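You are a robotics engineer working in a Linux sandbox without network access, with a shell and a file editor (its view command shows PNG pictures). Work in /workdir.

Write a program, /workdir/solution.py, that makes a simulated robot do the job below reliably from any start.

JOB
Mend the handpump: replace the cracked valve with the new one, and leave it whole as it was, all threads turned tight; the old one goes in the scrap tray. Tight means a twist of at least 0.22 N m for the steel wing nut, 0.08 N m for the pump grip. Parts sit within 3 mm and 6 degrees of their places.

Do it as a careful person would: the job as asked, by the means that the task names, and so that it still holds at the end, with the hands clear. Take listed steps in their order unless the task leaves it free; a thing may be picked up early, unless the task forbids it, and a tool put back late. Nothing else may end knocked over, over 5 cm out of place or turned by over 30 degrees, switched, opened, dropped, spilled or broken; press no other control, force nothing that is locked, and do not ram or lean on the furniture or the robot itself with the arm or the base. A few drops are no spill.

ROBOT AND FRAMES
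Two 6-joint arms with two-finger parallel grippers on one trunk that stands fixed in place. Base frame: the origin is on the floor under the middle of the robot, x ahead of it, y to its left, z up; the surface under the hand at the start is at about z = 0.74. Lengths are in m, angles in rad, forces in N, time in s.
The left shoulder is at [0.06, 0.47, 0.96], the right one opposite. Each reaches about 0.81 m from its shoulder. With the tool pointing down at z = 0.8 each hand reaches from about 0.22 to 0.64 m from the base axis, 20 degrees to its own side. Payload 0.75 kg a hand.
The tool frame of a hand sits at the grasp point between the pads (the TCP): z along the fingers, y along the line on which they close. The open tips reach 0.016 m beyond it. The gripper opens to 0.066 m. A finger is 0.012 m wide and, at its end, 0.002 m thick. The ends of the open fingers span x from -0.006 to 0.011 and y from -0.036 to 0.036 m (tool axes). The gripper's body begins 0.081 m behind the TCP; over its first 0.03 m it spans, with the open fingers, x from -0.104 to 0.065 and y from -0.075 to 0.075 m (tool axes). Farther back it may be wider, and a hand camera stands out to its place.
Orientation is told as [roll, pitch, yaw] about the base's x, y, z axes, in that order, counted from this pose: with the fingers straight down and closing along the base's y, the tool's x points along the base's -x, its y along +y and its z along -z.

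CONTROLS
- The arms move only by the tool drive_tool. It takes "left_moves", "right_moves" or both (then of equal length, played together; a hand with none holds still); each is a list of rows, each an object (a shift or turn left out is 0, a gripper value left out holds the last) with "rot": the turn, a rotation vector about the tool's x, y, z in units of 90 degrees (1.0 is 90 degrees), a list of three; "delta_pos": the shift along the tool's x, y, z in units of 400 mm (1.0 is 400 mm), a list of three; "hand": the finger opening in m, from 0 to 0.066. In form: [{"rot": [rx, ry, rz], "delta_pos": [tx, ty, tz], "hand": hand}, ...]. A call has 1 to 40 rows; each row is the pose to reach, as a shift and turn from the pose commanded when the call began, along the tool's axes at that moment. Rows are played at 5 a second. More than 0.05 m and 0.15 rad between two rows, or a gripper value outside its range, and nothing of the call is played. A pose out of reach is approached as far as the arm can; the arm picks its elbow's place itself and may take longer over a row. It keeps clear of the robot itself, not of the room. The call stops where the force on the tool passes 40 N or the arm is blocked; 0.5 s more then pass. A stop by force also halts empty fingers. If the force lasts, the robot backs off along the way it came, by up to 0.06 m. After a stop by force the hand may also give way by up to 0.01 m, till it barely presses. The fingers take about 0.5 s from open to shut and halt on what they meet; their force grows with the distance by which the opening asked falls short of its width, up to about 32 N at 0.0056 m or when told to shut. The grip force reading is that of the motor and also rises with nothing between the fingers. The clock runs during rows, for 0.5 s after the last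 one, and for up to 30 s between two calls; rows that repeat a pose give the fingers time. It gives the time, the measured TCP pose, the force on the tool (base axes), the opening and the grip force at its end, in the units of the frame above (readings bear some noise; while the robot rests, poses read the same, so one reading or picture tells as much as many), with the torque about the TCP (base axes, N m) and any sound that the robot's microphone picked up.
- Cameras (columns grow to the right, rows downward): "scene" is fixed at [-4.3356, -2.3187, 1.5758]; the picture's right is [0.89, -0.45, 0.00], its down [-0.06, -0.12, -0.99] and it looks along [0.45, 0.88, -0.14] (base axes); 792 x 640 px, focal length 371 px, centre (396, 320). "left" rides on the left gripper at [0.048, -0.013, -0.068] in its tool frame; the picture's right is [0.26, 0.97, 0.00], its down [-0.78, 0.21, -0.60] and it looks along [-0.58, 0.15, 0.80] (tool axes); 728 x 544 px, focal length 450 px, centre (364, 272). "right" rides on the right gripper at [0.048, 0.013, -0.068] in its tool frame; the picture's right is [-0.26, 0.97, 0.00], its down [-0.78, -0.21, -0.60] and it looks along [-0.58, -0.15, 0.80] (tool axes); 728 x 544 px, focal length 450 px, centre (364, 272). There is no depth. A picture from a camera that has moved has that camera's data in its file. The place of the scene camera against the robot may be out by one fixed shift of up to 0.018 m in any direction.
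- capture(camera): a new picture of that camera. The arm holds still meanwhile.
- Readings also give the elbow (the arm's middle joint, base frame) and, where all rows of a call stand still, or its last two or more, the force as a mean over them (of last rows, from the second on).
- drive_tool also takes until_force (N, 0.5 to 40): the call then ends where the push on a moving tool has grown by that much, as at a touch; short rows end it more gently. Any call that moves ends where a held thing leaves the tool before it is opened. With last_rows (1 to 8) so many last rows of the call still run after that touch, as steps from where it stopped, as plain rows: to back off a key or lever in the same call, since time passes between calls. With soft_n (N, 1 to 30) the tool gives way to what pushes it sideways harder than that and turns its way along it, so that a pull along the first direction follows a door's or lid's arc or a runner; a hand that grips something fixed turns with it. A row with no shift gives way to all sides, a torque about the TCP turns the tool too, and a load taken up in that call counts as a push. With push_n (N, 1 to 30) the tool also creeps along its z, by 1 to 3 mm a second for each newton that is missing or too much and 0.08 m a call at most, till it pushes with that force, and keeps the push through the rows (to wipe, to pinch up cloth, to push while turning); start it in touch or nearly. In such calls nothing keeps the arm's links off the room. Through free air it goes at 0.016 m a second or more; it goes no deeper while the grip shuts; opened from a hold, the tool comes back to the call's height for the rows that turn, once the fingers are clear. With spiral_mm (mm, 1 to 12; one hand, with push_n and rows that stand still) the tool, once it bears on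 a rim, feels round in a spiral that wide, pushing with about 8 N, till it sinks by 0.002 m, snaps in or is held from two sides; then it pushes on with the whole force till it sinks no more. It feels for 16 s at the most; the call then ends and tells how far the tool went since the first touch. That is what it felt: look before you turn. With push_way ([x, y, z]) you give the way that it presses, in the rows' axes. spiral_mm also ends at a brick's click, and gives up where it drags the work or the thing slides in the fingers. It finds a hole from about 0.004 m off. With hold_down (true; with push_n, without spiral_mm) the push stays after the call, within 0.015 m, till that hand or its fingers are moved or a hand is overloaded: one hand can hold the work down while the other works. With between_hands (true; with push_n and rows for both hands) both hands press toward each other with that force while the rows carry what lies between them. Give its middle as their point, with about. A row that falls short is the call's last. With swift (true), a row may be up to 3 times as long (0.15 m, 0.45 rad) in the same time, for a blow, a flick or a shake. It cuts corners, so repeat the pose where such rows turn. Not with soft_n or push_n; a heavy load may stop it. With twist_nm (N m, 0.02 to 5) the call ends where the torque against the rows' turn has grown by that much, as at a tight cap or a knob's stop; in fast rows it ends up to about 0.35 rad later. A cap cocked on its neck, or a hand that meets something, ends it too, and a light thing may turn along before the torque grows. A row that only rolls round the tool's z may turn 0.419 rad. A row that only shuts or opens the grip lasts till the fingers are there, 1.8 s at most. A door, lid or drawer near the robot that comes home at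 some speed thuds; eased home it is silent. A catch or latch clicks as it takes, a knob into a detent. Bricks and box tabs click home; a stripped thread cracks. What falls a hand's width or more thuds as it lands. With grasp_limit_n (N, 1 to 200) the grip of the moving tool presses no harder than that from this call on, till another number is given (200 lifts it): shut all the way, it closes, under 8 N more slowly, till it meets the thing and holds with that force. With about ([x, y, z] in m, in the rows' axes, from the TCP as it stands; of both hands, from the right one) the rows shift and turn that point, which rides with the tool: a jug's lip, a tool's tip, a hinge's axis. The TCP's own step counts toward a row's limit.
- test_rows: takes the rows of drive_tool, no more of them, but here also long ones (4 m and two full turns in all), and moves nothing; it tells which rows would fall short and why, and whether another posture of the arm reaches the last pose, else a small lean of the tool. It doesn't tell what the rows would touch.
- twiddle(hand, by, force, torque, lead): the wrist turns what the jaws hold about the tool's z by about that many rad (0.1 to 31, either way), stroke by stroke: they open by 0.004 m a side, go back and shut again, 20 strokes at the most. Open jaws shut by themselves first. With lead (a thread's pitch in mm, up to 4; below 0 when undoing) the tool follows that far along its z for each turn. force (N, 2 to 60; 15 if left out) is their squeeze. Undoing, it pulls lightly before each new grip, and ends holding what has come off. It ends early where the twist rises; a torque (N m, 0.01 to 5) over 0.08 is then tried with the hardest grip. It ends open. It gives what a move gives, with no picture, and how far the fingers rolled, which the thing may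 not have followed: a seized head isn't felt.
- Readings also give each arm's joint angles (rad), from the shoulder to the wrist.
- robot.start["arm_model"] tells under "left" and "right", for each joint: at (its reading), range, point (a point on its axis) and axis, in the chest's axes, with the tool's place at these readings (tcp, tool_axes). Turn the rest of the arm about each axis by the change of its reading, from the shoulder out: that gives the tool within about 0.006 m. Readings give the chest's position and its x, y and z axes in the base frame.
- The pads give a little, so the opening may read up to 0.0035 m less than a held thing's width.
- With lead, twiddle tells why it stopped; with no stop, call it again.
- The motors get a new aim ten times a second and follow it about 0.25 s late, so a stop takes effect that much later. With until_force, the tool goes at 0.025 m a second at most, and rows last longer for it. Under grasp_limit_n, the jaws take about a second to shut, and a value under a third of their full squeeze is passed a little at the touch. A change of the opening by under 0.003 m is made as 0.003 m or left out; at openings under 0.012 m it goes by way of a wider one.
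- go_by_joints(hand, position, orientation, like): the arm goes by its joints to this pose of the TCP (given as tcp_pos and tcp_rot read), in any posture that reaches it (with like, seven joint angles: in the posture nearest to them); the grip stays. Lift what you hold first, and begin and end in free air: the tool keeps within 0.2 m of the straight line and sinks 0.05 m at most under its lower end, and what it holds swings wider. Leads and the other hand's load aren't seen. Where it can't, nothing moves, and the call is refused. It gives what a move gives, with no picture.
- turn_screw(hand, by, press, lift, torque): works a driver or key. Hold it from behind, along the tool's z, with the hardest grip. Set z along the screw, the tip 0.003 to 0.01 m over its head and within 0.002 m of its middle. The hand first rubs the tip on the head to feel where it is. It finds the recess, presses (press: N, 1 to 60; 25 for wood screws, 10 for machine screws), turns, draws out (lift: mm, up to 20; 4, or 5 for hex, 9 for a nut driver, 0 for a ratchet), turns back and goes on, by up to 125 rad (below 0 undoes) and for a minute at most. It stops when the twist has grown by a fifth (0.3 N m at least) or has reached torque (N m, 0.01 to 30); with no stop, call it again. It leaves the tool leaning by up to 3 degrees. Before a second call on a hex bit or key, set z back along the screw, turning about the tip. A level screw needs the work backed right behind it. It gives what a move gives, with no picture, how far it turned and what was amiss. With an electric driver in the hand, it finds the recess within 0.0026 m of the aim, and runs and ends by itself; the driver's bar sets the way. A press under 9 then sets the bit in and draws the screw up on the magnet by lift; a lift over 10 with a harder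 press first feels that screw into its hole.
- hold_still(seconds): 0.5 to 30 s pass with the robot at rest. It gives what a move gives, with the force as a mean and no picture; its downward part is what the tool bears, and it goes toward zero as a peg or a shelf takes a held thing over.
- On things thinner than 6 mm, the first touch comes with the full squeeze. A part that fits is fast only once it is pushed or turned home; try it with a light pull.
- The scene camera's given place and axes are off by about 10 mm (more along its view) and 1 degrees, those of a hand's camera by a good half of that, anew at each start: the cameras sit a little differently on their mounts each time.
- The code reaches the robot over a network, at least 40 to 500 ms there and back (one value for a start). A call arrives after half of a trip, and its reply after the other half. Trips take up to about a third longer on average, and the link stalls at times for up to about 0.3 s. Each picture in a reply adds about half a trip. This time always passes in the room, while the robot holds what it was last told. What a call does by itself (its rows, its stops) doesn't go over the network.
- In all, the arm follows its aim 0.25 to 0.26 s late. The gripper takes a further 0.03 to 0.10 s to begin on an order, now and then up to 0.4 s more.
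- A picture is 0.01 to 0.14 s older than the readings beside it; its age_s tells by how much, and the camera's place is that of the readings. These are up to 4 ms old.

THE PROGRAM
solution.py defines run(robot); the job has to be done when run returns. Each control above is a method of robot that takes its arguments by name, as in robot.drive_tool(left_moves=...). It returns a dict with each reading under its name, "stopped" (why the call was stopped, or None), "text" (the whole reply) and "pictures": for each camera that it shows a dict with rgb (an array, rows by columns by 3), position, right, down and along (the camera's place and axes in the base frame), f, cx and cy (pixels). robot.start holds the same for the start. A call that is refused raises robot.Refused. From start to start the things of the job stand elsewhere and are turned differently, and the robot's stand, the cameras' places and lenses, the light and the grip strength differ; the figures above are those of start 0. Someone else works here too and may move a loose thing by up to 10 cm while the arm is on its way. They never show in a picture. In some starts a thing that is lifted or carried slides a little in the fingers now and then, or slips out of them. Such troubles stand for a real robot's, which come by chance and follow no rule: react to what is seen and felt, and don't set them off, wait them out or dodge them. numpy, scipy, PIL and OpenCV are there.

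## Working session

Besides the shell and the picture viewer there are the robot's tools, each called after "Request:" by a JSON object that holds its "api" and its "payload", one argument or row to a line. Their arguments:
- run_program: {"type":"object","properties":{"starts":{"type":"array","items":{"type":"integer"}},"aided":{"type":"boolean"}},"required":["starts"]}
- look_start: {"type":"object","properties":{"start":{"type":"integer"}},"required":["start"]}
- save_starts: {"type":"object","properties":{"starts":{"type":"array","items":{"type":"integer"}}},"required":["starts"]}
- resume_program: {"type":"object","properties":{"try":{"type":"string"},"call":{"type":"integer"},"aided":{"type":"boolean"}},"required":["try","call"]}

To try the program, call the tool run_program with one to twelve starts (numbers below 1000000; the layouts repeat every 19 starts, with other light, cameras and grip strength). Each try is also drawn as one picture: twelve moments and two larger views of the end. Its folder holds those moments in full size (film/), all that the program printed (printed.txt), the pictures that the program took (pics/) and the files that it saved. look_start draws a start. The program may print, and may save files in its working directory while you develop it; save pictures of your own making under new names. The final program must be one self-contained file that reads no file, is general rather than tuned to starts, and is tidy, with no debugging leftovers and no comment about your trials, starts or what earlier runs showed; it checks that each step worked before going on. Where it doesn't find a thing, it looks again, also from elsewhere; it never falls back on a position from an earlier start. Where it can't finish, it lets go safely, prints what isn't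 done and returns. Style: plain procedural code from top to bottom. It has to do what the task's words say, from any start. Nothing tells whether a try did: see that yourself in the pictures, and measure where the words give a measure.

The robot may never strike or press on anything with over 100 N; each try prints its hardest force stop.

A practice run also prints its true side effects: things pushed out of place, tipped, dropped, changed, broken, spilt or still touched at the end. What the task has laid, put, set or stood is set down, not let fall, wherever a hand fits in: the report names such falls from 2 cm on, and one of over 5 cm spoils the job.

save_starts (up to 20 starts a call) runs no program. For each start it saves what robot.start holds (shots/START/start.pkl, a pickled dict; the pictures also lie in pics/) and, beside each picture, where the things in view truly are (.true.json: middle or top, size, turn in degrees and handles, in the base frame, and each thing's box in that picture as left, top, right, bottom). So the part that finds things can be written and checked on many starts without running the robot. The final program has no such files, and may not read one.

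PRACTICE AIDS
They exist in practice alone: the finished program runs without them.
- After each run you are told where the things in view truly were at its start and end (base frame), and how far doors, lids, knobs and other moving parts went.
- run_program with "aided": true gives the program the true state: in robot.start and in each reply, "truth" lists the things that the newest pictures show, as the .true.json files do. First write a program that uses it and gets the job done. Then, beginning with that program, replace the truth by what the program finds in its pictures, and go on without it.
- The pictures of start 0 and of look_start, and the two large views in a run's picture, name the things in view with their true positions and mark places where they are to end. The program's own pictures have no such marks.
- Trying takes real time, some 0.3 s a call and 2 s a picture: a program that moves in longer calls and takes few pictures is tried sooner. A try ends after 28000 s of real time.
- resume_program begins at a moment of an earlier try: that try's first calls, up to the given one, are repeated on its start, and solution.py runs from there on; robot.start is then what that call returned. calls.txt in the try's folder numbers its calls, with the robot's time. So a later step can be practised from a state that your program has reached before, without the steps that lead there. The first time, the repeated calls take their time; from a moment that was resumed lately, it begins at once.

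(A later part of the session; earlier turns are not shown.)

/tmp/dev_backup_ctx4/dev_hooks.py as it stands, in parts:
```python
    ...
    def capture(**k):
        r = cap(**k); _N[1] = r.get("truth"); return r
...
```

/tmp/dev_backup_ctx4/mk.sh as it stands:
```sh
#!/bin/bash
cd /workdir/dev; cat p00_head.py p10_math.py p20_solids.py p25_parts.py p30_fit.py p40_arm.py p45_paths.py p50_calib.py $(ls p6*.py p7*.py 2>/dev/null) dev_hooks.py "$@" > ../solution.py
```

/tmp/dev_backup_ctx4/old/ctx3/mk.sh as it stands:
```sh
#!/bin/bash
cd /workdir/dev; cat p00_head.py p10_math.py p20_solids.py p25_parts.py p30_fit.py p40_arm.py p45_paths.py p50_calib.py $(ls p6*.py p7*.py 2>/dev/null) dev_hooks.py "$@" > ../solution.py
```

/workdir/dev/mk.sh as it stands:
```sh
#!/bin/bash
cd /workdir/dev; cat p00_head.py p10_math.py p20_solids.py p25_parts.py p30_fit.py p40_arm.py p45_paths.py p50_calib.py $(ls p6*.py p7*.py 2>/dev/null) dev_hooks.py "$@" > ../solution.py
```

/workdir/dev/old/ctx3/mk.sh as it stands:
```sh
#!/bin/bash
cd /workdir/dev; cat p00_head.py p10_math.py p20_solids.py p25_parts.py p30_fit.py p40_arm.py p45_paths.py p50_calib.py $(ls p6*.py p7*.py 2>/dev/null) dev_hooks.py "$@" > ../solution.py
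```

View /workdir/runs/046_start305/film.png

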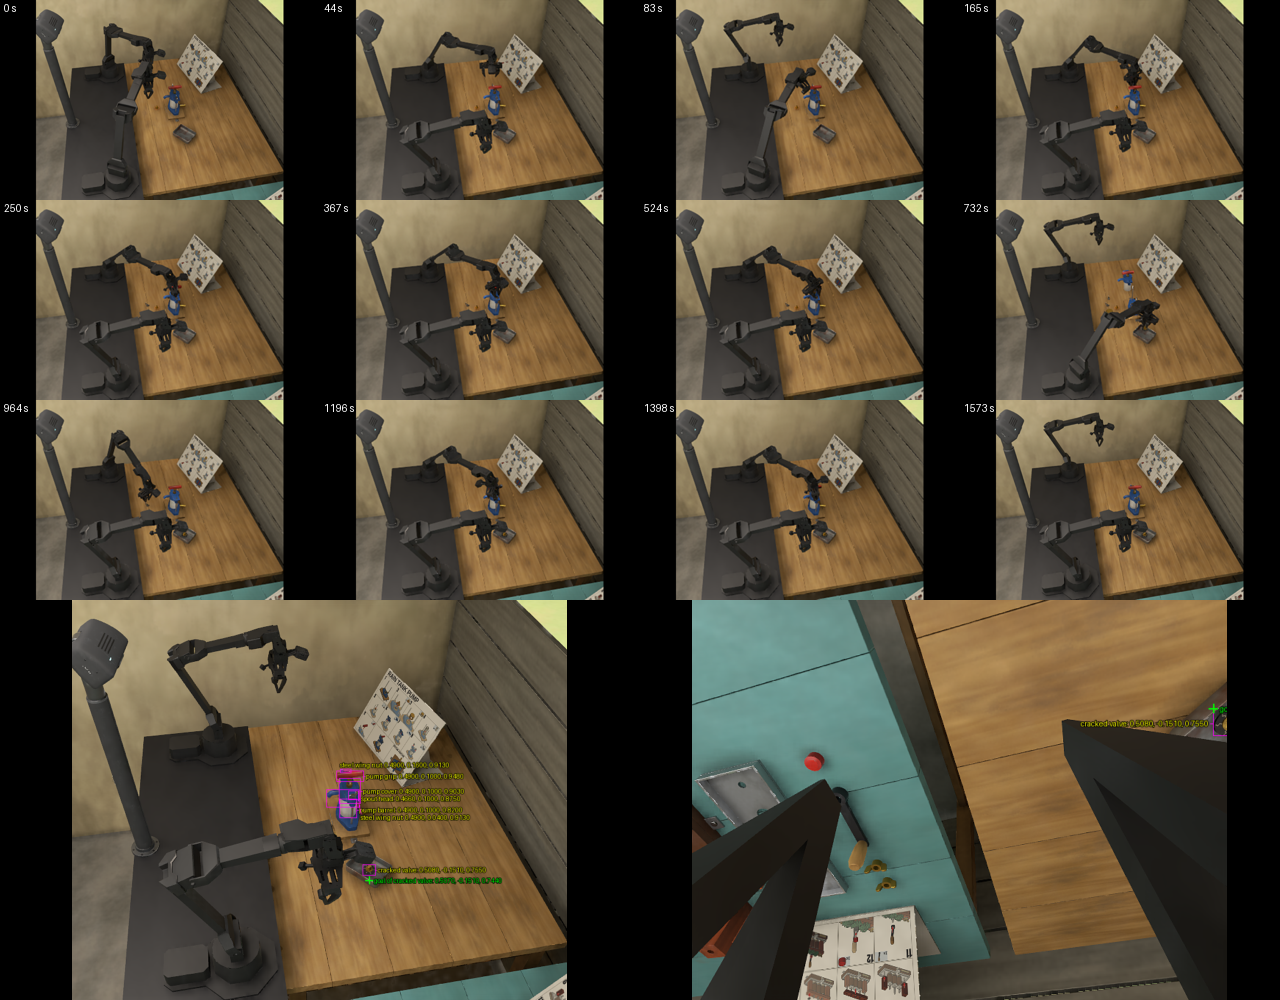

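```bash
cd /workdir; cat dev/s.py; cd runs/046_start305; grep -nE "capture|go_by" calls.txt | awk '$2>200 && $2<700 {printf "%s(%s %s) ", $1,$2,substr($4,1,3)}' | sed 's/[0-9]*://g'; echo; ls pics/*.png | sed 's#pics/##' | tr '\n' ' ' | cut -c1-900
```

```text
import sys,cv2,numpy as np
fs=sys.argv[2:]; cols=int(sys.argv[1])
ims=[cv2.rotate(cv2.imread(f),cv2.ROTATE_180) for f in fs]
for i,f in zip(ims,fs): cv2.putText(i,f.split('/')[-1],(5,18),0,.6,(255,255,0),2)
while len(ims)%cols: ims.append(ims[0]*0)
im=np.vstack([np.hstack(ims[i:i+cols]) for i in range(0,len(ims),cols)])
s=min(1,1900/im.shape[1])
if s<1: im=cv2.resize(im,None,fx=s,fy=s,interpolation=cv2.INTER_AREA)
cv2.imwrite('/workdir/v/t.png',im)
68(218.0 cap) 74(231.8 cap) 79(240.0 cap) 81(250.1 cap) 95(333.6 cap) 101(356.8 cap) 103(364.6 cap) 108(373.0 go_) 110(377.9 cap) 112(386.6 cap) 115(393.4 cap) 121(416.8 cap) 126(426.2 go_) 128(429.6 cap) 130(438.4 cap) 132(440.9 cap) 135(454.4 go_) 137(459.9 cap) 144(489.2 cap) 149(498.6 go_) 152(505.0 cap) 154(514.4 cap) 156(517.7 cap) 162(543.2 cap) 168(562.3 cap) 173(570.6 cap) 175(576.7 cap) 181(598.6 cap) 183(604.5 cap) 186(616.9 cap) 188(623.6 cap) 195(645.3 cap) 197(652.5 cap) 203(664.6 cap) 208(672.8 cap) 210(686.7 cap) 216(699.9 cap) 
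000_left.png 000_right.png 000_scene.png 006_left.png 008_left.png 011_left.png 013_left.png 016_left.png 018_left.png 021_left.png 024_left.png 027_left.png 030_left.png 033_left.png 037_right.png 039_right.png 042_right.png 044_right.png 047_right.png 049_right.png 052_right.png 054_right.png 057_right.png 060_right.png 064_left.png 085_left.png 092_left.png 099_left.png 104_left.png 107_left.png 125_left.png 132_left.png 134_left.png 142_left.png 145_left.png 148_left.png 155_left.png 162_left.png 165_left.png 167_left.png 172_left.png 180_left.png 189_left.png 191_left.png 193_left.png 200_left.png 207_left.png 212_left.png 214_left.png 221_left.png 223_left.png 226_left.png 229_left.png 236_left.png 238_left.png 245_left.png 250_left.png 252_left.png 259_left.png 264_left.png 267_right.png 274_right.png 279_right.png 282_left.png 288_left.png 298_left.png 300_left.png 306_left.png 3
```

```bash
cd /workdir/runs/046_start305/pics; python /workdir/dev/s.py 4 132_left.png 134_left.png 142_left.png 145_left.png 148_left.png 155_left.png 162_left.png 165_left.png 167_left.png 172_left.png 180_left.png 189_left.png 191_left.png 193_left.png 200_left.png 207_left.png; sed -n 95,165p ../calls.txt | awk '{printf "%s:%s:%s ", $1,$2,substr($4,1,3)}'
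```

```text
95:333.6:cap 96:340.1:dri 97:346.9:dri 98:351.9:dri 99:354.0:dri 100:356.5:dri 101:356.8:cap 102:364.4:dri 103:364.6:cap 104:366.9:dri 105:368.4:dri 106:369.7:dri 107:372.1:dri 108:373.0:go_ 109:377.8:dri 110:377.9:cap 111:386.4:dri 112:386.6:cap 113:391.2:dri 114:393.1:dri 115:393.4:cap 116:398.2:dri 117:404.9:dri 118:410.7:dri 119:414.0:dri 120:416.6:dri 121:416.8:cap 122:420.0:dri 123:421.7:dri 124:423.0:dri 125:425.3:dri 126:426.2:go_ 127:429.4:dri 128:429.6:cap 129:438.1:dri 130:438.4:cap 131:440.7:dri 132:440.9:cap 133:446.5:dri 134:453.5:dri 135:454.4:go_ 136:459.6:dri 137:459.9:cap 138:466.7:dri 139:473.1:dri 140:480.9:dri 141:482.2:dri 142:484.8:dri 143:489.0:dri 144:489.2:cap 145:492.4:dri 146:493.9:dri 147:495.2:dri 148:497.7:dri 149:498.6:go_ 150:502.5:dri 151:504.8:dri 152:505.0:cap 153:514.2:dri 154:514.4:cap 155:517.5:dri 156:517.7:cap 157:523.8:dri 158:530.6:dri 159:536.5:dri 160:539.9:dri 161:543.0:dri 162:543.2:cap 163:546.9:dri 164:548.7:dri 165:550.4:dri 
```

View /workdir/v/t.png

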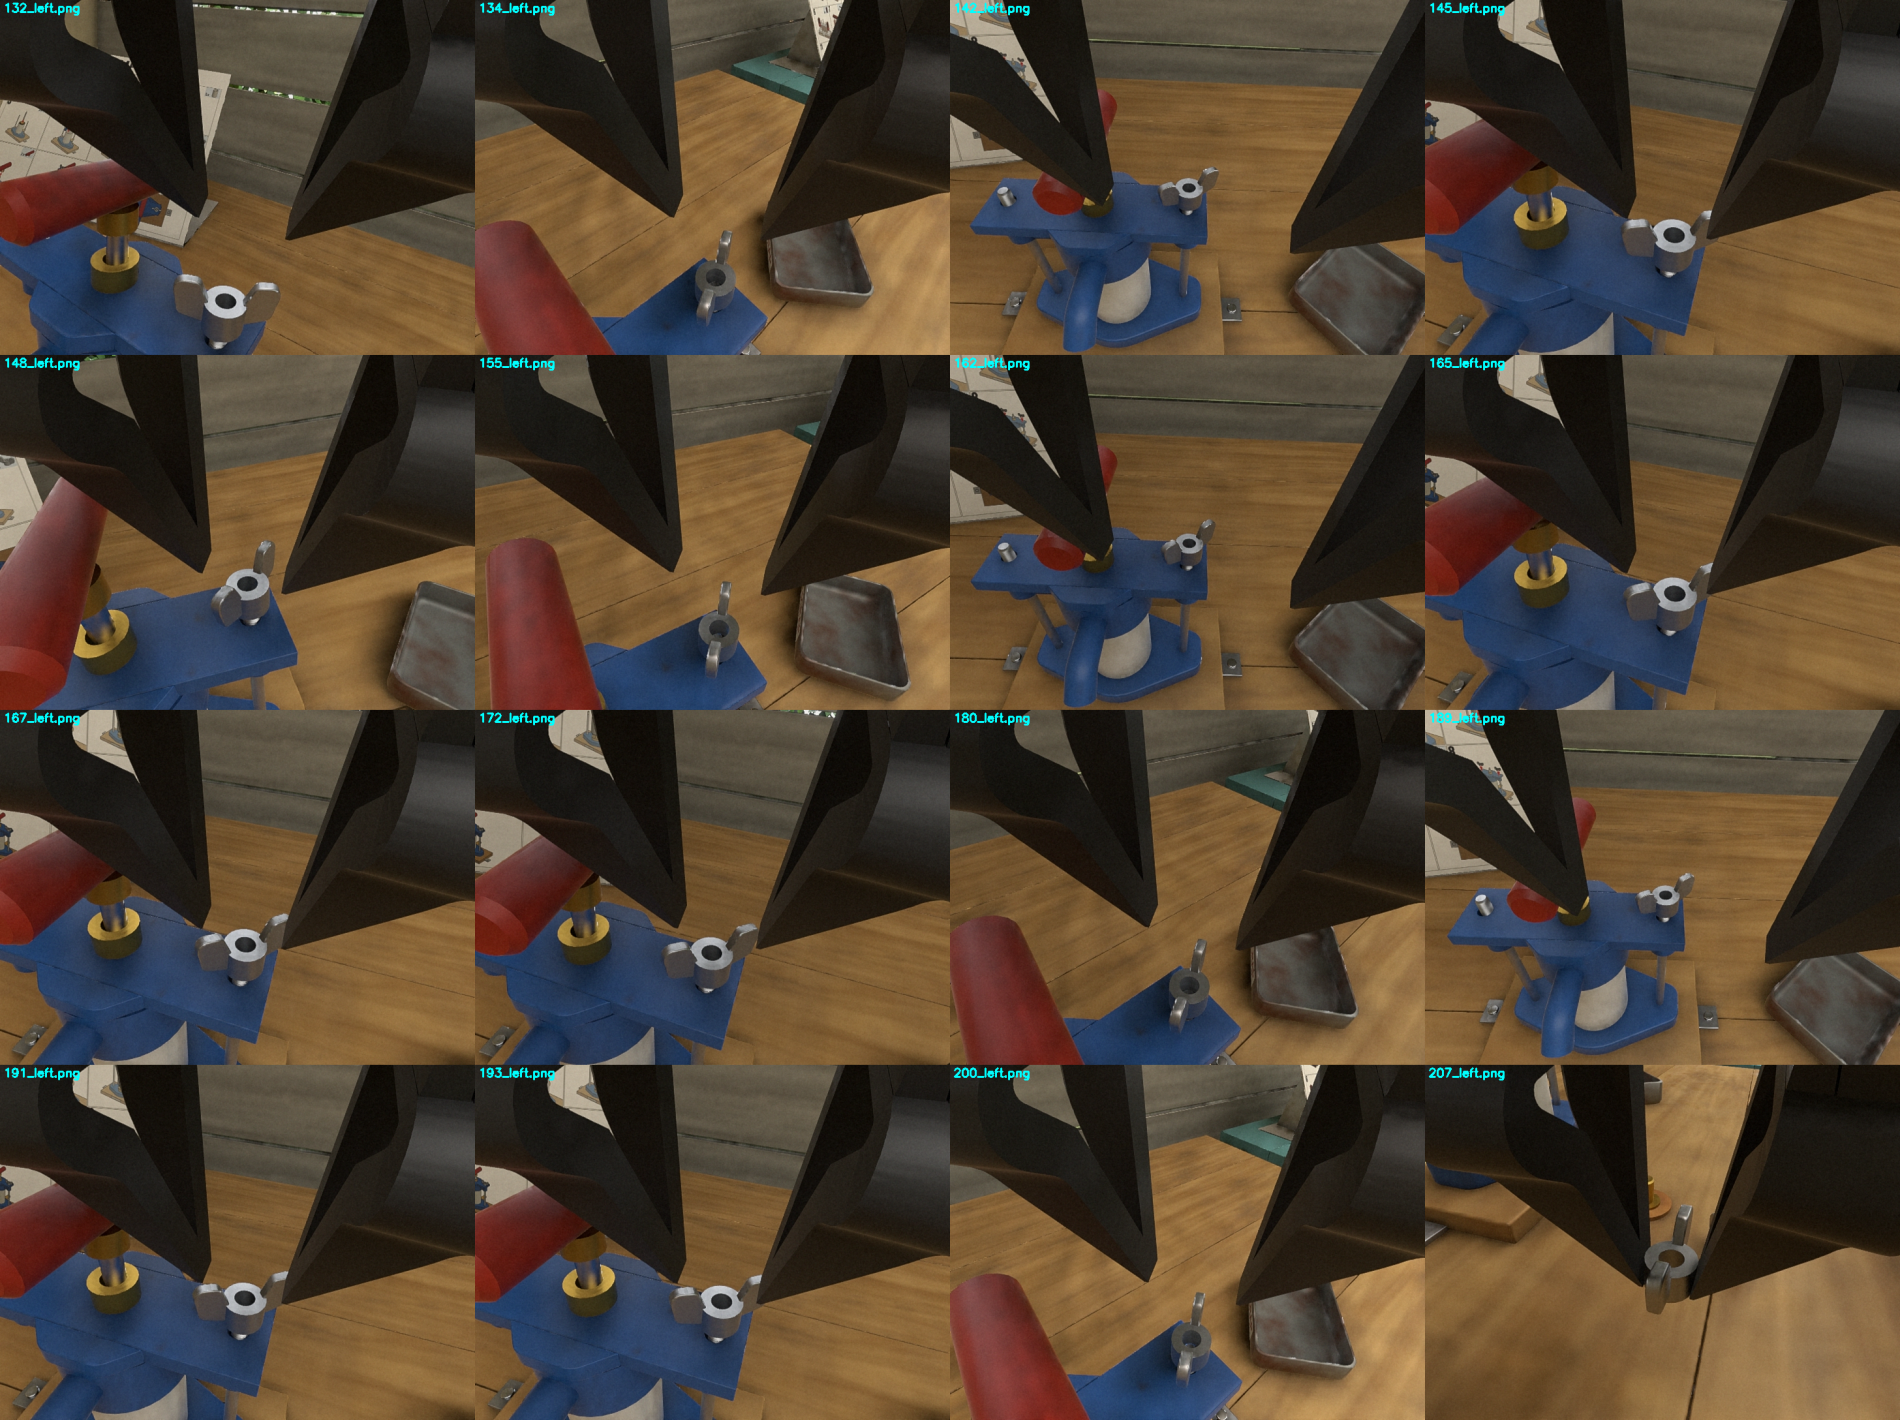

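```bash
cd /workdir; for s in 300 301 302 303 304 305 306 307 308 309 310 311; do echo -n "$s: "; grep go_by runs/046_start$s/calls.txt | awk '$2>5 {printf "%s@%s ", $1,$2}'; echo; done; grep -c "lost what" runs/04[345]_start*/printed.txt | grep -v ":0"
```

```text
300: 396@1218.6 435@1306.0 445@1318.0 450@1326.9 463@1379.2 504@1428.6 539@1479.0 
301: 110@362.8 349@1101.9 388@1189.5 409@1244.3 440@1282.7 474@1335.2 
302: 345@1043.0 380@1125.2 394@1167.7 428@1200.5 433@1211.4 469@1263.1 
303: 325@1046.7 362@1137.4 375@1182.5 406@1221.3 440@1273.1 
304: 86@282.3 384@1279.0 422@1373.7 446@1437.1 474@1478.8 508@1539.7 
305: 108@373.0 126@426.2 135@454.4 149@498.6 393@1290.7 435@1402.9 447@1453.9 473@1490.9 507@1548.5 
306: 329@1026.7 365@1113.4 377@1163.7 399@1193.4 432@1237.2 
307: 322@1023.4 359@1109.0 371@1153.8 412@1204.7 443@1237.9 450@1259.8 
308: 311@990.0 344@1071.8 356@1115.0 384@1150.1 420@1196.1 
309: 325@1009.0 361@1095.8 376@1141.0 413@1183.3 449@1218.1 456@1238.2 
310: 345@1096.6 372@1125.7 386@1184.7 398@1231.0 427@1268.0 464@1322.6 
311: 92@280.8 368@1162.3 404@1249.4 414@1261.0 425@1305.2 470@1360.8 505@1416.8 
runs/043_start7/printed.txt:1
```

```bash
cd /workdir; cat > dev/x5.py <<'E'


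STEPS = STEPS[:3]
E
bash dev/mk.sh x5.py; python dev/lint.py | grep -v unused
```

```text
(no output)
```

Request:
{"api": "run_program", "payload": {
  "starts": [301,304,305,311],
  "aided": true
}}

```text
start 301: the program ran to its end; ended at 380 s after 114 calls; force stops 0; side effects: none; picture: runs/047_start301/film.png
truly, at the start (base frame, m): new valve middle [0.395, -0.109, 0.751], turned -18.0 degrees; pump barrel middle [0.49, 0.1, 0.82], turned -90.0 degrees; pump plunger middle [0.49, 0.1, 0.875], turned -90.0 degrees; spout head middle [0.467, 0.1, 0.875], turned -90.0 degrees; pump cover middle [0.49, 0.1, 0.903], turned -90.0 degrees; steel wing nut middle [0.49, 0.16, 0.913], turned -90.0 degrees; steel wing nut middle [0.49, 0.04, 0.913], turned -90.0 degrees; pump grip middle [0.49, 0.1, 0.948], turned -90.0 degrees; scrap top [0.544, -0.11, 0.744], turned -128.0 degrees; scrap tray middle [0.544, -0.11, 0.755], turned -128.0 degrees
truly, at the end (base frame, m): new valve middle [0.395, -0.109, 0.751], turned -18.0 degrees; pump barrel middle [0.49, 0.1, 0.82], turned -89.0 degrees; spout head middle [0.467, 0.1, 0.875], turned -90.0 degrees; pump cover middle [0.49, 0.101, 0.903], turned -91.0 degrees; steel wing nut middle [0.296, 0.11, 0.751], turned 81.0 degrees; pump grip middle [0.49, 0.1, 0.948], turned -90.0 degrees
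The pump is mended.

start 304: the program ran to its end; ended at 457 s after 127 calls; force stops 0; side effects: none; picture: runs/047_start304/film.png
truly, at the start (base frame, m): new valve middle [0.357, -0.06, 0.751], turned -46.0 degrees; pump barrel middle [0.49, 0.1, 0.82], turned -90.0 degrees; pump plunger middle [0.49, 0.1, 0.875], turned -90.0 degrees; spout head middle [0.467, 0.1, 0.875], turned -90.0 degrees; pump cover middle [0.49, 0.1, 0.903], turned -90.0 degrees; steel wing nut middle [0.49, 0.16, 0.913], turned -90.0 degrees; steel wing nut middle [0.49, 0.04, 0.913], turned -90.0 degrees; pump grip middle [0.49, 0.1, 0.948], turned -90.0 degrees; scrap top [0.63, -0.2, 0.744], turned -90.0 degrees
truly, at the end (base frame, m): pump barrel middle [0.49, 0.1, 0.82], turned -90.0 degrees; spout head middle [0.467, 0.101, 0.875], turned -91.0 degrees; steel wing nut middle [0.326, 0.24, 0.751], turned 11.0 degrees
The pump is mended.

start 305: the program ran to its end; ended at 414 s after 119 calls; force stops 0; side effects: none; picture: runs/047_start305/film.png
truly, at the start (base frame, m): new valve middle [0.37, 0.132, 0.751], turned -93.0 degrees; pump barrel middle [0.49, 0.1, 0.82], turned -90.0 degrees; spout head middle [0.467, 0.1, 0.875], turned -90.0 degrees; pump cover middle [0.49, 0.1, 0.903], turned -90.0 degrees; steel wing nut middle [0.49, 0.16, 0.913], turned -90.0 degrees; steel wing nut middle [0.49, 0.04, 0.913], turned -90.0 degrees; pump grip middle [0.49, 0.1, 0.948], turned -90.0 degrees; scrap top [0.507, -0.151, 0.744], turned 131.0 degrees; scrap tray middle [0.507, -0.151, 0.755], turned 131.0 degrees
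truly, at the end (base frame, m): new valve middle [0.37, 0.132, 0.751], turned -93.0 degrees; pump barrel middle [0.49, 0.1, 0.82], turned -90.0 degrees; spout head middle [0.467, 0.1, 0.875], turned -90.0 degrees; pump cover middle [0.49, 0.101, 0.903], turned -91.0 degrees; steel wing nut middle [0.307, 0.17, 0.751], turned 129.0 degrees; steel wing nut middle [0.329, 0.24, 0.751], turned -10.0 degrees; pump grip middle [0.49, 0.1, 0.948], turned -90.0 degrees; scrap top [0.507, -0.151, 0.744], turned 131.0 degrees
The pump is mended.

start 311: the program ran to its end; ended at 394 s after 120 calls; force stops 0; side effects: none; picture: runs/047_start311/film.png
truly, at the start (base frame, m): new valve middle [0.392, -0.097, 0.751], turned -113.0 degrees; pump barrel middle [0.49, 0.1, 0.82], turned -90.0 degrees; spout head middle [0.467, 0.1, 0.875], turned -90.0 degrees; pump cover middle [0.49, 0.1, 0.903], turned -90.0 degrees; steel wing nut middle [0.49, 0.16, 0.913], turned -90.0 degrees; steel wing nut middle [0.49, 0.04, 0.913], turned -90.0 degrees; pump grip middle [0.49, 0.1, 0.948], turned -90.0 degrees; scrap top [0.63, -0.2, 0.744], turned -90.0 degrees
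truly, at the end (base frame, m): new valve middle [0.392, -0.097, 0.751], turned -113.0 degrees; pump barrel middle [0.49, 0.1, 0.82], turned -90.0 degrees; spout head middle [0.467, 0.1, 0.875], turned -90.0 degrees; pump cover middle [0.49, 0.101, 0.903], turned -91.0 degrees; steel wing nut middle [0.325, 0.171, 0.751], turned -40.0 degrees; steel wing nut middle [0.306, 0.109, 0.751], turned 160.0 degrees; pump grip middle [0.49, 0.1, 0.948], turned -90.0 degrees; scrap top [0.63, -0.2, 0.744], turned -90.0 degrees
The pump is mended.
```

```bash
cd /workdir; d=runs/047_start305; n=$(grep -n "take off the right" $d/log.txt | cut -d: -f1); tail -n +$n $d/log.txt | grep -E "^stroke|^picture|TRUTH steel wing nut \[0.49, 0.04|^refit right|^fork|^   \. .*(gap=1[0-9]|gap=[0-9]\.)" | cut -c1-170 | head -50
```

```text
fork right nut 0.4638819607377108 (np.float64(18.000000000000007), np.float64(0.062099734338380036))
picture 27 left t=269.9
      TRUTH steel wing nut [0.49, 0.04, 0.913] yaw -90.0 tilt 0 [0.902, 0.923]
refit right nut 0.93 128 0.01 [  0.57 -59.91 162.13] yaw -0.9 moved [0.57 0.09 0.13] [-0.15  0.16 -0.93]
stroke right nut 151.0 height 0.6563450575081918 twist 0.13302793055960244
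stroke right nut 180.0 height 1.2805370454113192 twist 0.09588396103231535
stroke right nut 179.0 height 1.9032328039363675 twist 0.1211259987775378
stroke right nut 180.0 height 2.5273553502794175 twist 0.08246382530798815
stroke right nut 180.0 height 3.151274870679661 twist 0.07198568913635493
stroke right nut 179.0 height 3.7738149275639237 twist 0.10402421443953051
stroke right nut 180.0 height 4.3976715648687295 twist 0.08922948991628005
stroke right nut 179.0 height 5.020193163822662 twist 0.05975650826891085
stroke right nut 180.0 height 5.6444839166523675 twist 0.07831315241355485
stroke right nut 180.0 height 6.26864943549408 twist 0.08142496253884618
stroke right nut 179.0 height 6.891062743627698 twist 0.08112804836882703
stroke right nut 146.0 height 7.398224728756051 twist 0.09186958587314424
picture 28 left t=354.6
      TRUTH steel wing nut [0.49, 0.04, 0.92] yaw -154.0 tilt 0 [0.909, 0.931]
refit right nut 0.87 123 0.04 [  0.5  -59.56 169.39] yaw -65.3 moved [ 0.5   0.44 -0.  ] [-0.02  0.22  3.09]
stroke right nut 179.0 height 7.4 twist 0.05826895345244375
stroke right nut 180.0 height 7.4 twist 0.04435118186004908
stroke right nut 164.0 height 7.4 twist 0.0910870548589463
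picture 29 left t=380.7
      TRUTH steel wing nut [0.49, 0.04, 0.92] yaw 22.0 tilt 0 [0.909, 0.931]
refit right nut 0.97 122 0.03 [  1.11 -60.68 170.3 ] yaw 112.8 moved [ 1.11 -0.68  0.9 ] [-0.25  0.1  14.51]
picture 30 left t=383.9
      TRUTH steel wing nut [0.49, 0.04, 0.92] yaw 22.0 tilt 0 [0.909, 0.931]
refit right nut 0.9 125 0.04 [  0.84 -60.96 170.39] yaw 112.4 moved [ 0.84 -0.96  0.08] [-0.25  0.16 -0.36]
   . l t=390.4 n=2 p=[ -5.91 -62.26 186.06] gap=16.3 F=[-1.2  1.7  1.8] T=[-0.02  0.02 -0.04] lag=[-0.27 -0.68 -0.27 -0.38 -0.14  0.12]  
   . l t=392.4 n=6 p=[ -8.42 -63.67 218.68] gap=16.3 F=[ 0.7  0.2 -2.8] T=[-0.01 -0.06  0.  ] lag=[ 0.23 -1.99 -1.87 -0.02  0.39 -0.67]  
   . l t=400.4 n=24 p=[-172.01  142.42   61.71] gap=16.3 F=[-0.2 -0.8  1.2] T=[ 0.05 -0.04  0.  ] lag=[-0.31  0.05 -0.17 -0.2  -0.08  0.27]  
picture 31 left t=400.4
refit right nut 0.77 127 0.12 [-164.89  141.59   45.42] yaw 80.5 moved [ 0.4  -0.15 -0.19] [ 0.04 -0.27  0.34]
   . l t=403.0 n=5 p=[-171.21  139.93   24.92] gap=16.3 F=[-1.1  0.4  1.6] T=[-0.03  0.08 -0.03] lag=[-0.36 -0.18 -0.4  -0.29  0.26  0.25]  
   . l t=404.7 n=5 p=[-169.31  141.42   18.45] gap=16.3 F=[-5.4  4.1 13.8] T=[ 0.08  0.05 -0.01] lag=[-0.06  0.34 -0.45 -0.18 -0.04  0.4 ]  
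picture 32 left t=408.2
refit right nut 0.93 129 0.06 [-160.79  140.03    0.12] yaw 80.0 moved [ 1.33 -0.05  0.12] [-0.01  0.01 -0.17]
```

```bash
cd /workdir; cat > solution.py <<'E'
import numpy as np
def show(robot, tag):
    r = robot.capture(camera="left")
    print(tag, r["time_s"], [(t["centre"], t["yaw"], t["tilt"], t["foot_top_z"]) for t in r.get("truth", []) if "wing" in t["name"]], r["left_finger_gap"], r["left_tcp_pos"], r["left_tcp_rot"], r["left_joint angles"][-1])
def run(robot):
    print(robot.start["text"][-300:])
    show(robot, "start")
    if robot.start["left_finger_gap"] < 0.02:
        for k in range(8):
            r = robot.drive_tool(left_moves=[dict(delta_pos=[0, 0, -0.002 / 0.4])] * 2)
            print(k, r["left_tcp_pos"], r["left_ft_force"], r["left_finger_gap"], r["stopped"])
        show(robot, "end")
E
```

```text
(no output)
```

Request:
{"api": "resume_program", "payload": {
  "try": "046_start305",
  "call": 106,
  "aided": true
}}

```text
start 305: the program crashed; ended at 370 s after 1 calls; force stops 0; side effects: lp nut1 is still touched; picture: runs/048_start305/film.png
truly, at the start (base frame, m): new valve middle [0.37, 0.132, 0.751], turned -93.0 degrees; pump barrel middle [0.49, 0.1, 0.82], turned -90.0 degrees; spout head middle [0.467, 0.1, 0.875], turned -90.0 degrees; pump cover middle [0.49, 0.1, 0.903], turned -90.0 degrees; steel wing nut middle [0.49, 0.16, 0.913], turned -90.0 degrees; steel wing nut middle [0.49, 0.04, 0.913], turned -90.0 degrees; pump grip middle [0.49, 0.1, 0.948], turned -90.0 degrees; scrap top [0.507, -0.151, 0.744], turned 131.0 degrees; scrap tray middle [0.507, -0.151, 0.755], turned 131.0 degrees
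truly, at the end (base frame, m): new valve middle [0.37, 0.132, 0.751], turned -93.0 degrees; pump barrel middle [0.49, 0.1, 0.82], turned -90.0 degrees; spout head middle [0.467, 0.1, 0.875], turned -90.0 degrees; pump cover middle [0.49, 0.101, 0.903], turned -91.0 degrees; steel wing nut middle [0.305, 0.17, 0.751], turned -50.0 degrees; steel wing nut middle [0.49, 0.04, 0.92], turned 120.0 degrees; pump grip middle [0.49, 0.1, 0.948], turned -90.0 degrees; scrap top [0.507, -0.151, 0.744], turned 131.0 degrees; scrap tray middle [0.507, -0.151, 0.755], turned 131.0 degrees
58
right_finger_force: 0.2
right_joint angles: [-0.003, -0.391, 0.0, 1.829, 0.044, 1.714, 0.023]
right_elbow: [0.0011, -0.4699, 1.2601]
left joints allow a turn about the tool's z of: [2.618, -3.316]
chest position: [0.0, -0.0001, 0.96]
chest axes: [[1.0, 0.0, 0.0], [0.0, 1.0, 0.0], [0.0, 0.0, 1.0]]
Traceback (most recent call last):
  File "solution.py", line 7, in run
    show(robot, "start")
    ~~~~^^^^^^^^^^^^^^^^
  File "solution.py", line 4, in show
    print(tag, r["time_s"], [(t["centre"], t["yaw"], t["tilt"], t["foot_top_z"]) for t in r.get("truth", []) if "wing" in t["name"]], r["left_finger_gap"], r["left_tcp_pos"], r["left_tcp_rot"], r["left_joint angles"][-1])
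               ~^^^^^^^^^^
KeyError: 'time_s'
```

Request:
{"api": "resume_program", "payload": {
  "try": "046_start305",
  "call": 103,
  "aided": true
}}

```text
start 305: the program crashed; ended at 365 s after 1 calls; force stops 0; side effects: none; picture: runs/049_start305/film.png
truly, at the start (base frame, m): new valve middle [0.37, 0.132, 0.751], turned -93.0 degrees; pump barrel middle [0.49, 0.1, 0.82], turned -90.0 degrees; spout head middle [0.467, 0.1, 0.875], turned -90.0 degrees; pump cover middle [0.49, 0.1, 0.903], turned -90.0 degrees; steel wing nut middle [0.49, 0.16, 0.913], turned -90.0 degrees; steel wing nut middle [0.49, 0.04, 0.913], turned -90.0 degrees; pump grip middle [0.49, 0.1, 0.948], turned -90.0 degrees; scrap top [0.507, -0.151, 0.744], turned 131.0 degrees; scrap tray middle [0.507, -0.151, 0.755], turned 131.0 degrees
truly, at the end (base frame, m): new valve middle [0.37, 0.132, 0.751], turned -93.0 degrees; pump barrel middle [0.49, 0.1, 0.82], turned -90.0 degrees; spout head middle [0.467, 0.1, 0.875], turned -90.0 degrees; pump cover middle [0.49, 0.101, 0.903], turned -91.0 degrees; steel wing nut middle [0.305, 0.17, 0.751], turned -50.0 degrees; steel wing nut middle [0.49, 0.04, 0.92], turned 120.0 degrees; pump grip middle [0.49, 0.1, 0.948], turned -90.0 degrees; scrap top [0.507, -0.151, 0.744], turned 131.0 degrees; scrap tray middle [0.507, -0.151, 0.755], turned 131.0 degrees
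taken
Traceback (most recent call last):
  File "solution.py", line 7, in run
    show(robot, "start")
    ~~~~^^^^^^^^^^^^^^^^
  File "solution.py", line 4, in show
    print(tag, r["time_s"], [(t["centre"], t["yaw"], t["tilt"], t["foot_top_z"]) for t in r.get("truth", []) if "wing" in t["name"]], r["left_finger_gap"], r["left_tcp_pos"], r["left_tcp_rot"], r["left_joint angles"][-1])
               ~^^^^^^^^^^
KeyError: 'time_s'
```

Request:
{"api": "resume_program", "payload": {
  "try": "046_start305",
  "call": 95,
  "aided": true
}}

```text
start 305: the program crashed; ended at 334 s after 1 calls; force stops 0; side effects: none; picture: runs/050_start305/film.png
truly, at the start (base frame, m): new valve middle [0.37, 0.132, 0.751], turned -93.0 degrees; pump barrel middle [0.49, 0.1, 0.82], turned -90.0 degrees; spout head middle [0.467, 0.1, 0.875], turned -90.0 degrees; pump cover middle [0.49, 0.1, 0.903], turned -90.0 degrees; steel wing nut middle [0.49, 0.16, 0.913], turned -90.0 degrees; steel wing nut middle [0.49, 0.04, 0.913], turned -90.0 degrees; pump grip middle [0.49, 0.1, 0.948], turned -90.0 degrees; scrap top [0.507, -0.151, 0.744], turned 131.0 degrees; scrap tray middle [0.507, -0.151, 0.755], turned 131.0 degrees
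truly, at the end (base frame, m): new valve middle [0.37, 0.132, 0.751], turned -93.0 degrees; pump barrel middle [0.49, 0.1, 0.82], turned -90.0 degrees; pump plunger middle [0.49, 0.1, 0.875], turned -90.0 degrees; spout head middle [0.467, 0.1, 0.875], turned -90.0 degrees; pump cover middle [0.49, 0.101, 0.903], turned -91.0 degrees; steel wing nut middle [0.305, 0.17, 0.751], turned -50.0 degrees; steel wing nut middle [0.49, 0.04, 0.92], turned 150.0 degrees; pump grip middle [0.49, 0.1, 0.948], turned -90.0 degrees; scrap top [0.507, -0.151, 0.744], turned 131.0 degrees; scrap tray middle [0.507, -0.151, 0.755], turned 131.0 degrees
taken
Traceback (most recent call last):
  File "solution.py", line 7, in run
    show(robot, "start")
    ~~~~^^^^^^^^^^^^^^^^
  File "solution.py", line 4, in show
    print(tag, r["time_s"], [(t["centre"], t["yaw"], t["tilt"], t["foot_top_z"]) for t in r.get("truth", []) if "wing" in t["name"]], r["left_finger_gap"], r["left_tcp_pos"], r["left_tcp_rot"], r["left_joint angles"][-1])
               ~^^^^^^^^^^
KeyError: 'time_s'
```

```bash
cd /workdir; cat > solution.py <<'E'
import numpy as np
def show(robot, tag):
    r = robot.capture(camera="left")
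    print(tag, [(t["centre"], t["yaw"], t["tilt"], t["foot_top_z"]) for t in r.get("truth", []) if "wing" in t["name"]])
def run(robot):
    show(robot, "start")
    r = robot.hold_still(seconds=0.5)
    print(r["left_tcp_pos"], r["left_ft_force"], r["left_finger_gap"])
    if r["left_finger_gap"] < 0.02:
        for k in range(10):
            r = robot.drive_tool(left_moves=[dict(delta_pos=[0, 0, -0.002 / 0.4])] * 2)
            print(k, r["left_tcp_pos"], r["left_ft_force"], r["left_finger_gap"], r["stopped"])
        show(robot, "end")
E
```

```text
(no output)
```

Request:
{"api": "resume_program", "payload": {
  "try": "046_start305",
  "call": 106,
  "aided": true
}}

```text
start 305: the program ran to its end; ended at 383 s after 13 calls; force stops 0; side effects: lp nut1 is still touched; picture: runs/051_start305/film.png
truly, at the start (base frame, m): new valve middle [0.37, 0.132, 0.751], turned -93.0 degrees; pump barrel middle [0.49, 0.1, 0.82], turned -90.0 degrees; spout head middle [0.467, 0.1, 0.875], turned -90.0 degrees; pump cover middle [0.49, 0.1, 0.903], turned -90.0 degrees; steel wing nut middle [0.49, 0.16, 0.913], turned -90.0 degrees; steel wing nut middle [0.49, 0.04, 0.913], turned -90.0 degrees; pump grip middle [0.49, 0.1, 0.948], turned -90.0 degrees; scrap top [0.507, -0.151, 0.744], turned 131.0 degrees; scrap tray middle [0.507, -0.151, 0.755], turned 131.0 degrees
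truly, at the end (base frame, m): new valve middle [0.37, 0.132, 0.751], turned -93.0 degrees; pump barrel middle [0.49, 0.1, 0.82], turned -90.0 degrees; spout head middle [0.467, 0.1, 0.875], turned -90.0 degrees; pump cover middle [0.49, 0.101, 0.903], turned -91.0 degrees; steel wing nut middle [0.305, 0.17, 0.751], turned -50.0 degrees; steel wing nut middle [0.49, 0.04, 0.92], turned 120.0 degrees; pump grip middle [0.49, 0.1, 0.948], turned -90.0 degrees; scrap top [0.507, -0.151, 0.744], turned 131.0 degrees; scrap tray middle [0.507, -0.151, 0.755], turned 131.0 degrees
start [([0.305, 0.17, 0.751], -50.0, 0, [0.74, 0.762]), ([0.49, 0.04, 0.92], 120.0, 0, [0.909, 0.931])]
[0.4903, 0.0402, 0.9315] [5.0, -5.5, 0.6] 0.0163
0 [0.4902, 0.0402, 0.9316] [7.2, -7.6, -0.2] 0.0163 None
1 [0.4901, 0.0403, 0.9316] [6.5, -7.1, -2.5] 0.0163 None
2 [0.49, 0.0403, 0.9317] [7.9, -8.9, -6.4] 0.0163 None
3 [0.4899, 0.0404, 0.9317] [6.6, -6.8, -10.0] 0.0163 None
4 [0.4899, 0.0404, 0.9317] [6.3, -8.8, -11.9] 0.0163 None
5 [0.4898, 0.0405, 0.9318] [9.7, -10.7, -11.8] 0.0163 None
6 [0.4898, 0.0405, 0.9318] [11.0, -12.0, -11.5] 0.0163 None
7 [0.4891, 0.0415, 0.9326] [8.0, -9.0, -12.8] 0.0163 None
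8 [0.4884, 0.0427, 0.9339] [8.1, -9.4, -12.5] 0.0163 None
9 [0.4882, 0.043, 0.9342] [6.3, -6.5, -13.5] 0.0163 None
end [([0.305, 0.17, 0.751], -50.0, 0, [0.74, 0.762]), ([0.49, 0.04, 0.92], 120.0, 0, [0.909, 0.931])]
```

```bash
cd /workdir; cat > solution.py <<'E'
import numpy as np
from scipy.spatial.transform import Rotation as R
def show(robot, tag):
    r = robot.capture(camera="left")
    print(tag, [(t["centre"], t["yaw"], t["tilt"], t["foot_top_z"]) for t in r.get("truth", []) if "wing" in t["name"]][-1:])
def run(robot):
    r = robot.hold_still(seconds=0.5)
    A = R.from_euler("xyz", r["left_tcp_rot"]).as_matrix() @ np.diag([-1., 1, -1])
    up = A.T @ [0, 0, 1.]
    r = robot.drive_tool(left_moves=[dict(delta_pos=(up * 0.006 / 0.4).tolist())] * 2)
    print(r["left_tcp_pos"], r["left_ft_force"], r["left_finger_gap"])
    for k in range(14):
        r = robot.drive_tool(left_moves=[dict(rot=(up * 4 / 90).tolist())] * 2, about=[0.003, 0, 0.012])
        print(k, r["left_tcp_pos"], r["left_ft_force"], r["left_finger_gap"], r["stopped"])
        show(robot, "")
E
```

```text
(no output)
```

Request:
{"api": "resume_program", "payload": {
  "try": "046_start305",
  "call": 106,
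  "aided": true
}}

```text
start 305: the program ran to its end; ended at 392 s after 30 calls; force stops 0; side effects: lp nut1 is still touched; picture: runs/052_start305/film.png
truly, at the start (base frame, m): new valve middle [0.37, 0.132, 0.751], turned -93.0 degrees; pump barrel middle [0.49, 0.1, 0.82], turned -90.0 degrees; spout head middle [0.467, 0.1, 0.875], turned -90.0 degrees; pump cover middle [0.49, 0.1, 0.903], turned -90.0 degrees; steel wing nut middle [0.49, 0.16, 0.913], turned -90.0 degrees; steel wing nut middle [0.49, 0.04, 0.913], turned -90.0 degrees; pump grip middle [0.49, 0.1, 0.948], turned -90.0 degrees; scrap top [0.507, -0.151, 0.744], turned 131.0 degrees; scrap tray middle [0.507, -0.151, 0.755], turned 131.0 degrees
truly, at the end (base frame, m): new valve middle [0.37, 0.132, 0.751], turned -93.0 degrees; pump barrel middle [0.49, 0.1, 0.82], turned -90.0 degrees; pump plunger middle [0.49, 0.1, 0.875], turned -90.0 degrees; spout head middle [0.467, 0.1, 0.875], turned -90.0 degrees; pump cover middle [0.49, 0.101, 0.903], turned -91.0 degrees; steel wing nut middle [0.305, 0.17, 0.751], turned -50.0 degrees; steel wing nut middle [0.492, 0.044, 0.935], turned 175.0 degrees; pump grip middle [0.49, 0.1, 0.948], turned -90.0 degrees; scrap top [0.507, -0.151, 0.744], turned 131.0 degrees; scrap tray middle [0.507, -0.151, 0.755], turned 131.0 degrees
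[0.49, 0.0403, 0.9317] [-0.6, -0.8, -11.2] 0.0163
0 [0.4901, 0.0403, 0.9317] [5.7, -6.5, -8.0] 0.0163 None
 [([0.49, 0.04, 0.92], 123.0, 0, [0.909, 0.931])]
1 [0.4901, 0.0404, 0.9318] [4.8, -6.0, -7.1] 0.0163 None
 [([0.49, 0.04, 0.92], 127.0, 0, [0.909, 0.931])]
2 [0.49, 0.0408, 0.9322] [4.6, -4.1, -1.9] 0.0163 None
 [([0.49, 0.04, 0.922], 131.0, 0, [0.911, 0.932])]
3 [0.4907, 0.0422, 0.9351] [4.2, -5.4, -0.6] 0.0163 None
 [([0.491, 0.042, 0.923], 135.0, 0, [0.913, 0.934])]
4 [0.4909, 0.0432, 0.9353] [-0.4, 0.0, -0.7] 0.0163 None
 [([0.49, 0.043, 0.924], 139.0, 0, [0.913, 0.935])]
5 [0.4923, 0.0459, 0.936] [-0.2, 1.5, -1.8] 0.0163 None
 [([0.492, 0.046, 0.924], 143.0, 0, [0.913, 0.935])]
6 [0.493, 0.0457, 0.9388] [-0.1, 0.4, -1.8] 0.0163 None
 [([0.493, 0.045, 0.927], 147.0, 0, [0.916, 0.938])]
7 [0.4929, 0.0457, 0.9418] [-3.7, 3.6, -1.7] 0.0163 None
 [([0.492, 0.045, 0.93], 151.0, 1, [0.919, 0.941])]
8 [0.4935, 0.046, 0.9469] [-5.6, 6.2, -1.2] 0.0163 None
 [([0.493, 0.046, 0.935], 155.0, 1, [0.924, 0.946])]
9 [0.4926, 0.0452, 0.9474] [-5.1, 6.2, -1.2] 0.0163 None
 [([0.492, 0.045, 0.936], 159.0, 1, [0.925, 0.947])]
10 [0.4921, 0.0453, 0.9475] [-5.4, 5.5, -1.8] 0.0163 None
 [([0.492, 0.045, 0.936], 163.0, 1, [0.924, 0.947])]
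11 [0.4925, 0.0446, 0.9475] [-5.5, 6.0, -2.1] 0.0163 None
 [([0.492, 0.044, 0.936], 167.0, 1, [0.924, 0.947])]
12 [0.4922, 0.0449, 0.9478] [-4.8, 6.5, -2.4] 0.0163 None
 [([0.492, 0.044, 0.936], 171.0, 1, [0.925, 0.947])]
13 [0.4925, 0.0451, 0.947] [-5.6, 5.9, -1.8] 0.0163 None
 [([0.492, 0.045, 0.935], 175.0, 1, [0.924, 0.946])]
```

```bash
cd /workdir; cat > solution.py <<'E'
def run(robot):
    print([l for l in robot.start["text"].split("\n") if not l.startswith(("right", "chest"))])
    r = robot.capture(camera="left")
    print([(t["centre"], t["yaw"], t["tilt"], t["foot_top_z"]) for t in r.get("truth", []) if "wing" in t["name"]])
E
sed -n 84,96p runs/046_start311/calls.txt | awk '{printf "%s:%s:%s ", $1,$2,substr($4,1,3)}'
```

```text
84:246.9:dri 85:247.2:cap 86:257.9:dri 87:258.1:cap 88:265.1:dri 89:272.0:dri 90:278.6:dri 91:279.8:dri 92:280.8:go_ 93:281.9:dri 94:282.1:cap 95:289.4:dri 96:296.1:dri 
```

Request:
{"api": "resume_program", "payload": {
  "try": "046_start305",
  "call": 134,
  "aided": true
}}

```text
start 305: the program ran to its end; ended at 454 s after 1 calls; force stops 1, the hardest at 48 N; side effects: lp nut1 is still touched; picture: runs/053_start305/film.png
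truly, at the start (base frame, m): new valve middle [0.37, 0.132, 0.751], turned -93.0 degrees; pump barrel middle [0.49, 0.1, 0.82], turned -90.0 degrees; spout head middle [0.467, 0.1, 0.875], turned -90.0 degrees; pump cover middle [0.49, 0.1, 0.903], turned -90.0 degrees; steel wing nut middle [0.49, 0.16, 0.913], turned -90.0 degrees; steel wing nut middle [0.49, 0.04, 0.913], turned -90.0 degrees; pump grip middle [0.49, 0.1, 0.948], turned -90.0 degrees; scrap top [0.507, -0.151, 0.744], turned 131.0 degrees; scrap tray middle [0.507, -0.151, 0.755], turned 131.0 degrees
truly, at the end (base frame, m): new valve middle [0.37, 0.132, 0.751], turned -93.0 degrees; pump barrel middle [0.49, 0.1, 0.82], turned -90.0 degrees; pump plunger middle [0.491, 0.1, 0.875], turned -88.0 degrees; spout head middle [0.467, 0.1, 0.875], turned -90.0 degrees; pump cover middle [0.49, 0.101, 0.903], turned -91.0 degrees; steel wing nut middle [0.305, 0.17, 0.751], turned -50.0 degrees; steel wing nut middle [0.49, 0.04, 0.92], turned 136.0 degrees; pump grip middle [0.491, 0.1, 0.948], turned -88.0 degrees; scrap top [0.507, -0.151, 0.744], turned 131.0 degrees; scrap tray middle [0.507, -0.151, 0.755], turned 131.0 degrees
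['time_s: 453.2', 'left_tcp_pos: [0.4857, 0.0653, 0.9223]', 'left_tcp_rot: [-0.276, -0.016, 1.867]', 'left_ft_force: [-2.8, 2.9, -1.2]', 'left_wrist_torque: [-0.03, 0.04, 0.05]', 'left_finger_gap: 0.0282', 'left_finger_force: 0.6', 'left_joint angles: [0.846, 0.855, 0.0, 0.709, -0.257, 1.48, 2.723]', 'left_elbow: [0.2361, 0.2712, 1.112]', "left joints allow a turn about the tool's z of: [5.76, -0.349]", 'stops so far: 1, the hardest at 48 N', 'stopped in row 30 (left hand): the force on the tool passed its limit at 48 N (the readings are from after the stop); the commanded pose is now the measured one']
[([0.305, 0.17, 0.751], -50.0, 0, [0.74, 0.762]), ([0.49, 0.04, 0.92], 136.0, 0, [0.909, 0.931])]
```

Request:
{"api": "resume_program", "payload": {
  "try": "046_start311",
  "call": 91,
  "aided": true
}}

```text
start 311: the program ran to its end; ended at 280 s after 1 calls; force stops 0; side effects: none; picture: runs/054_start311/film.png
truly, at the start (base frame, m): new valve middle [0.392, -0.097, 0.751], turned -113.0 degrees; pump barrel middle [0.49, 0.1, 0.82], turned -90.0 degrees; spout head middle [0.467, 0.1, 0.875], turned -90.0 degrees; pump cover middle [0.49, 0.1, 0.903], turned -90.0 degrees; steel wing nut middle [0.49, 0.16, 0.913], turned -90.0 degrees; steel wing nut middle [0.49, 0.04, 0.913], turned -90.0 degrees; pump grip middle [0.49, 0.1, 0.948], turned -90.0 degrees; scrap top [0.63, -0.2, 0.744], turned -90.0 degrees
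truly, at the end (base frame, m): new valve middle [0.392, -0.097, 0.751], turned -113.0 degrees; pump barrel middle [0.49, 0.1, 0.82], turned -90.0 degrees; pump plunger middle [0.49, 0.1, 0.875], turned -90.0 degrees; spout head middle [0.467, 0.1, 0.875], turned -90.0 degrees; pump cover middle [0.49, 0.101, 0.903], turned -91.0 degrees; steel wing nut middle [0.324, 0.17, 0.751], turned -60.0 degrees; steel wing nut middle [0.49, 0.04, 0.914], turned 62.0 degrees; pump grip middle [0.49, 0.1, 0.948], turned -90.0 degrees; scrap top [0.63, -0.2, 0.744], turned -90.0 degrees; scrap tray middle [0.63, -0.2, 0.755], turned -90.0 degrees; leaflet middle [0.743, 0.357, 0.873], turned -71.0 degrees
['time_s: 279.8', 'left_tcp_pos: [0.4897, 0.0488, 0.9233]', 'left_tcp_rot: [-0.307, 0.0, 1.686]', 'left_ft_force: [1.2, -1.2, 0.8]', 'left_wrist_torque: [-0.03, -0.02, 0.03]', 'left_finger_gap: 0.0275', 'left_finger_force: 0.1', 'left_joint angles: [0.859, 0.855, 0.0, 0.71, -0.255, 1.403, 2.564]', 'left_elbow: [0.2341, 0.2689, 1.112]', "left joints allow a turn about the tool's z of: [5.585, -0.349]", 'stopped in row 3 (left hand): the held thing left the tool; the commanded pose is now the measured one']
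[([0.49, 0.04, 0.914], 62.0, 0, [0.904, 0.925])]
```

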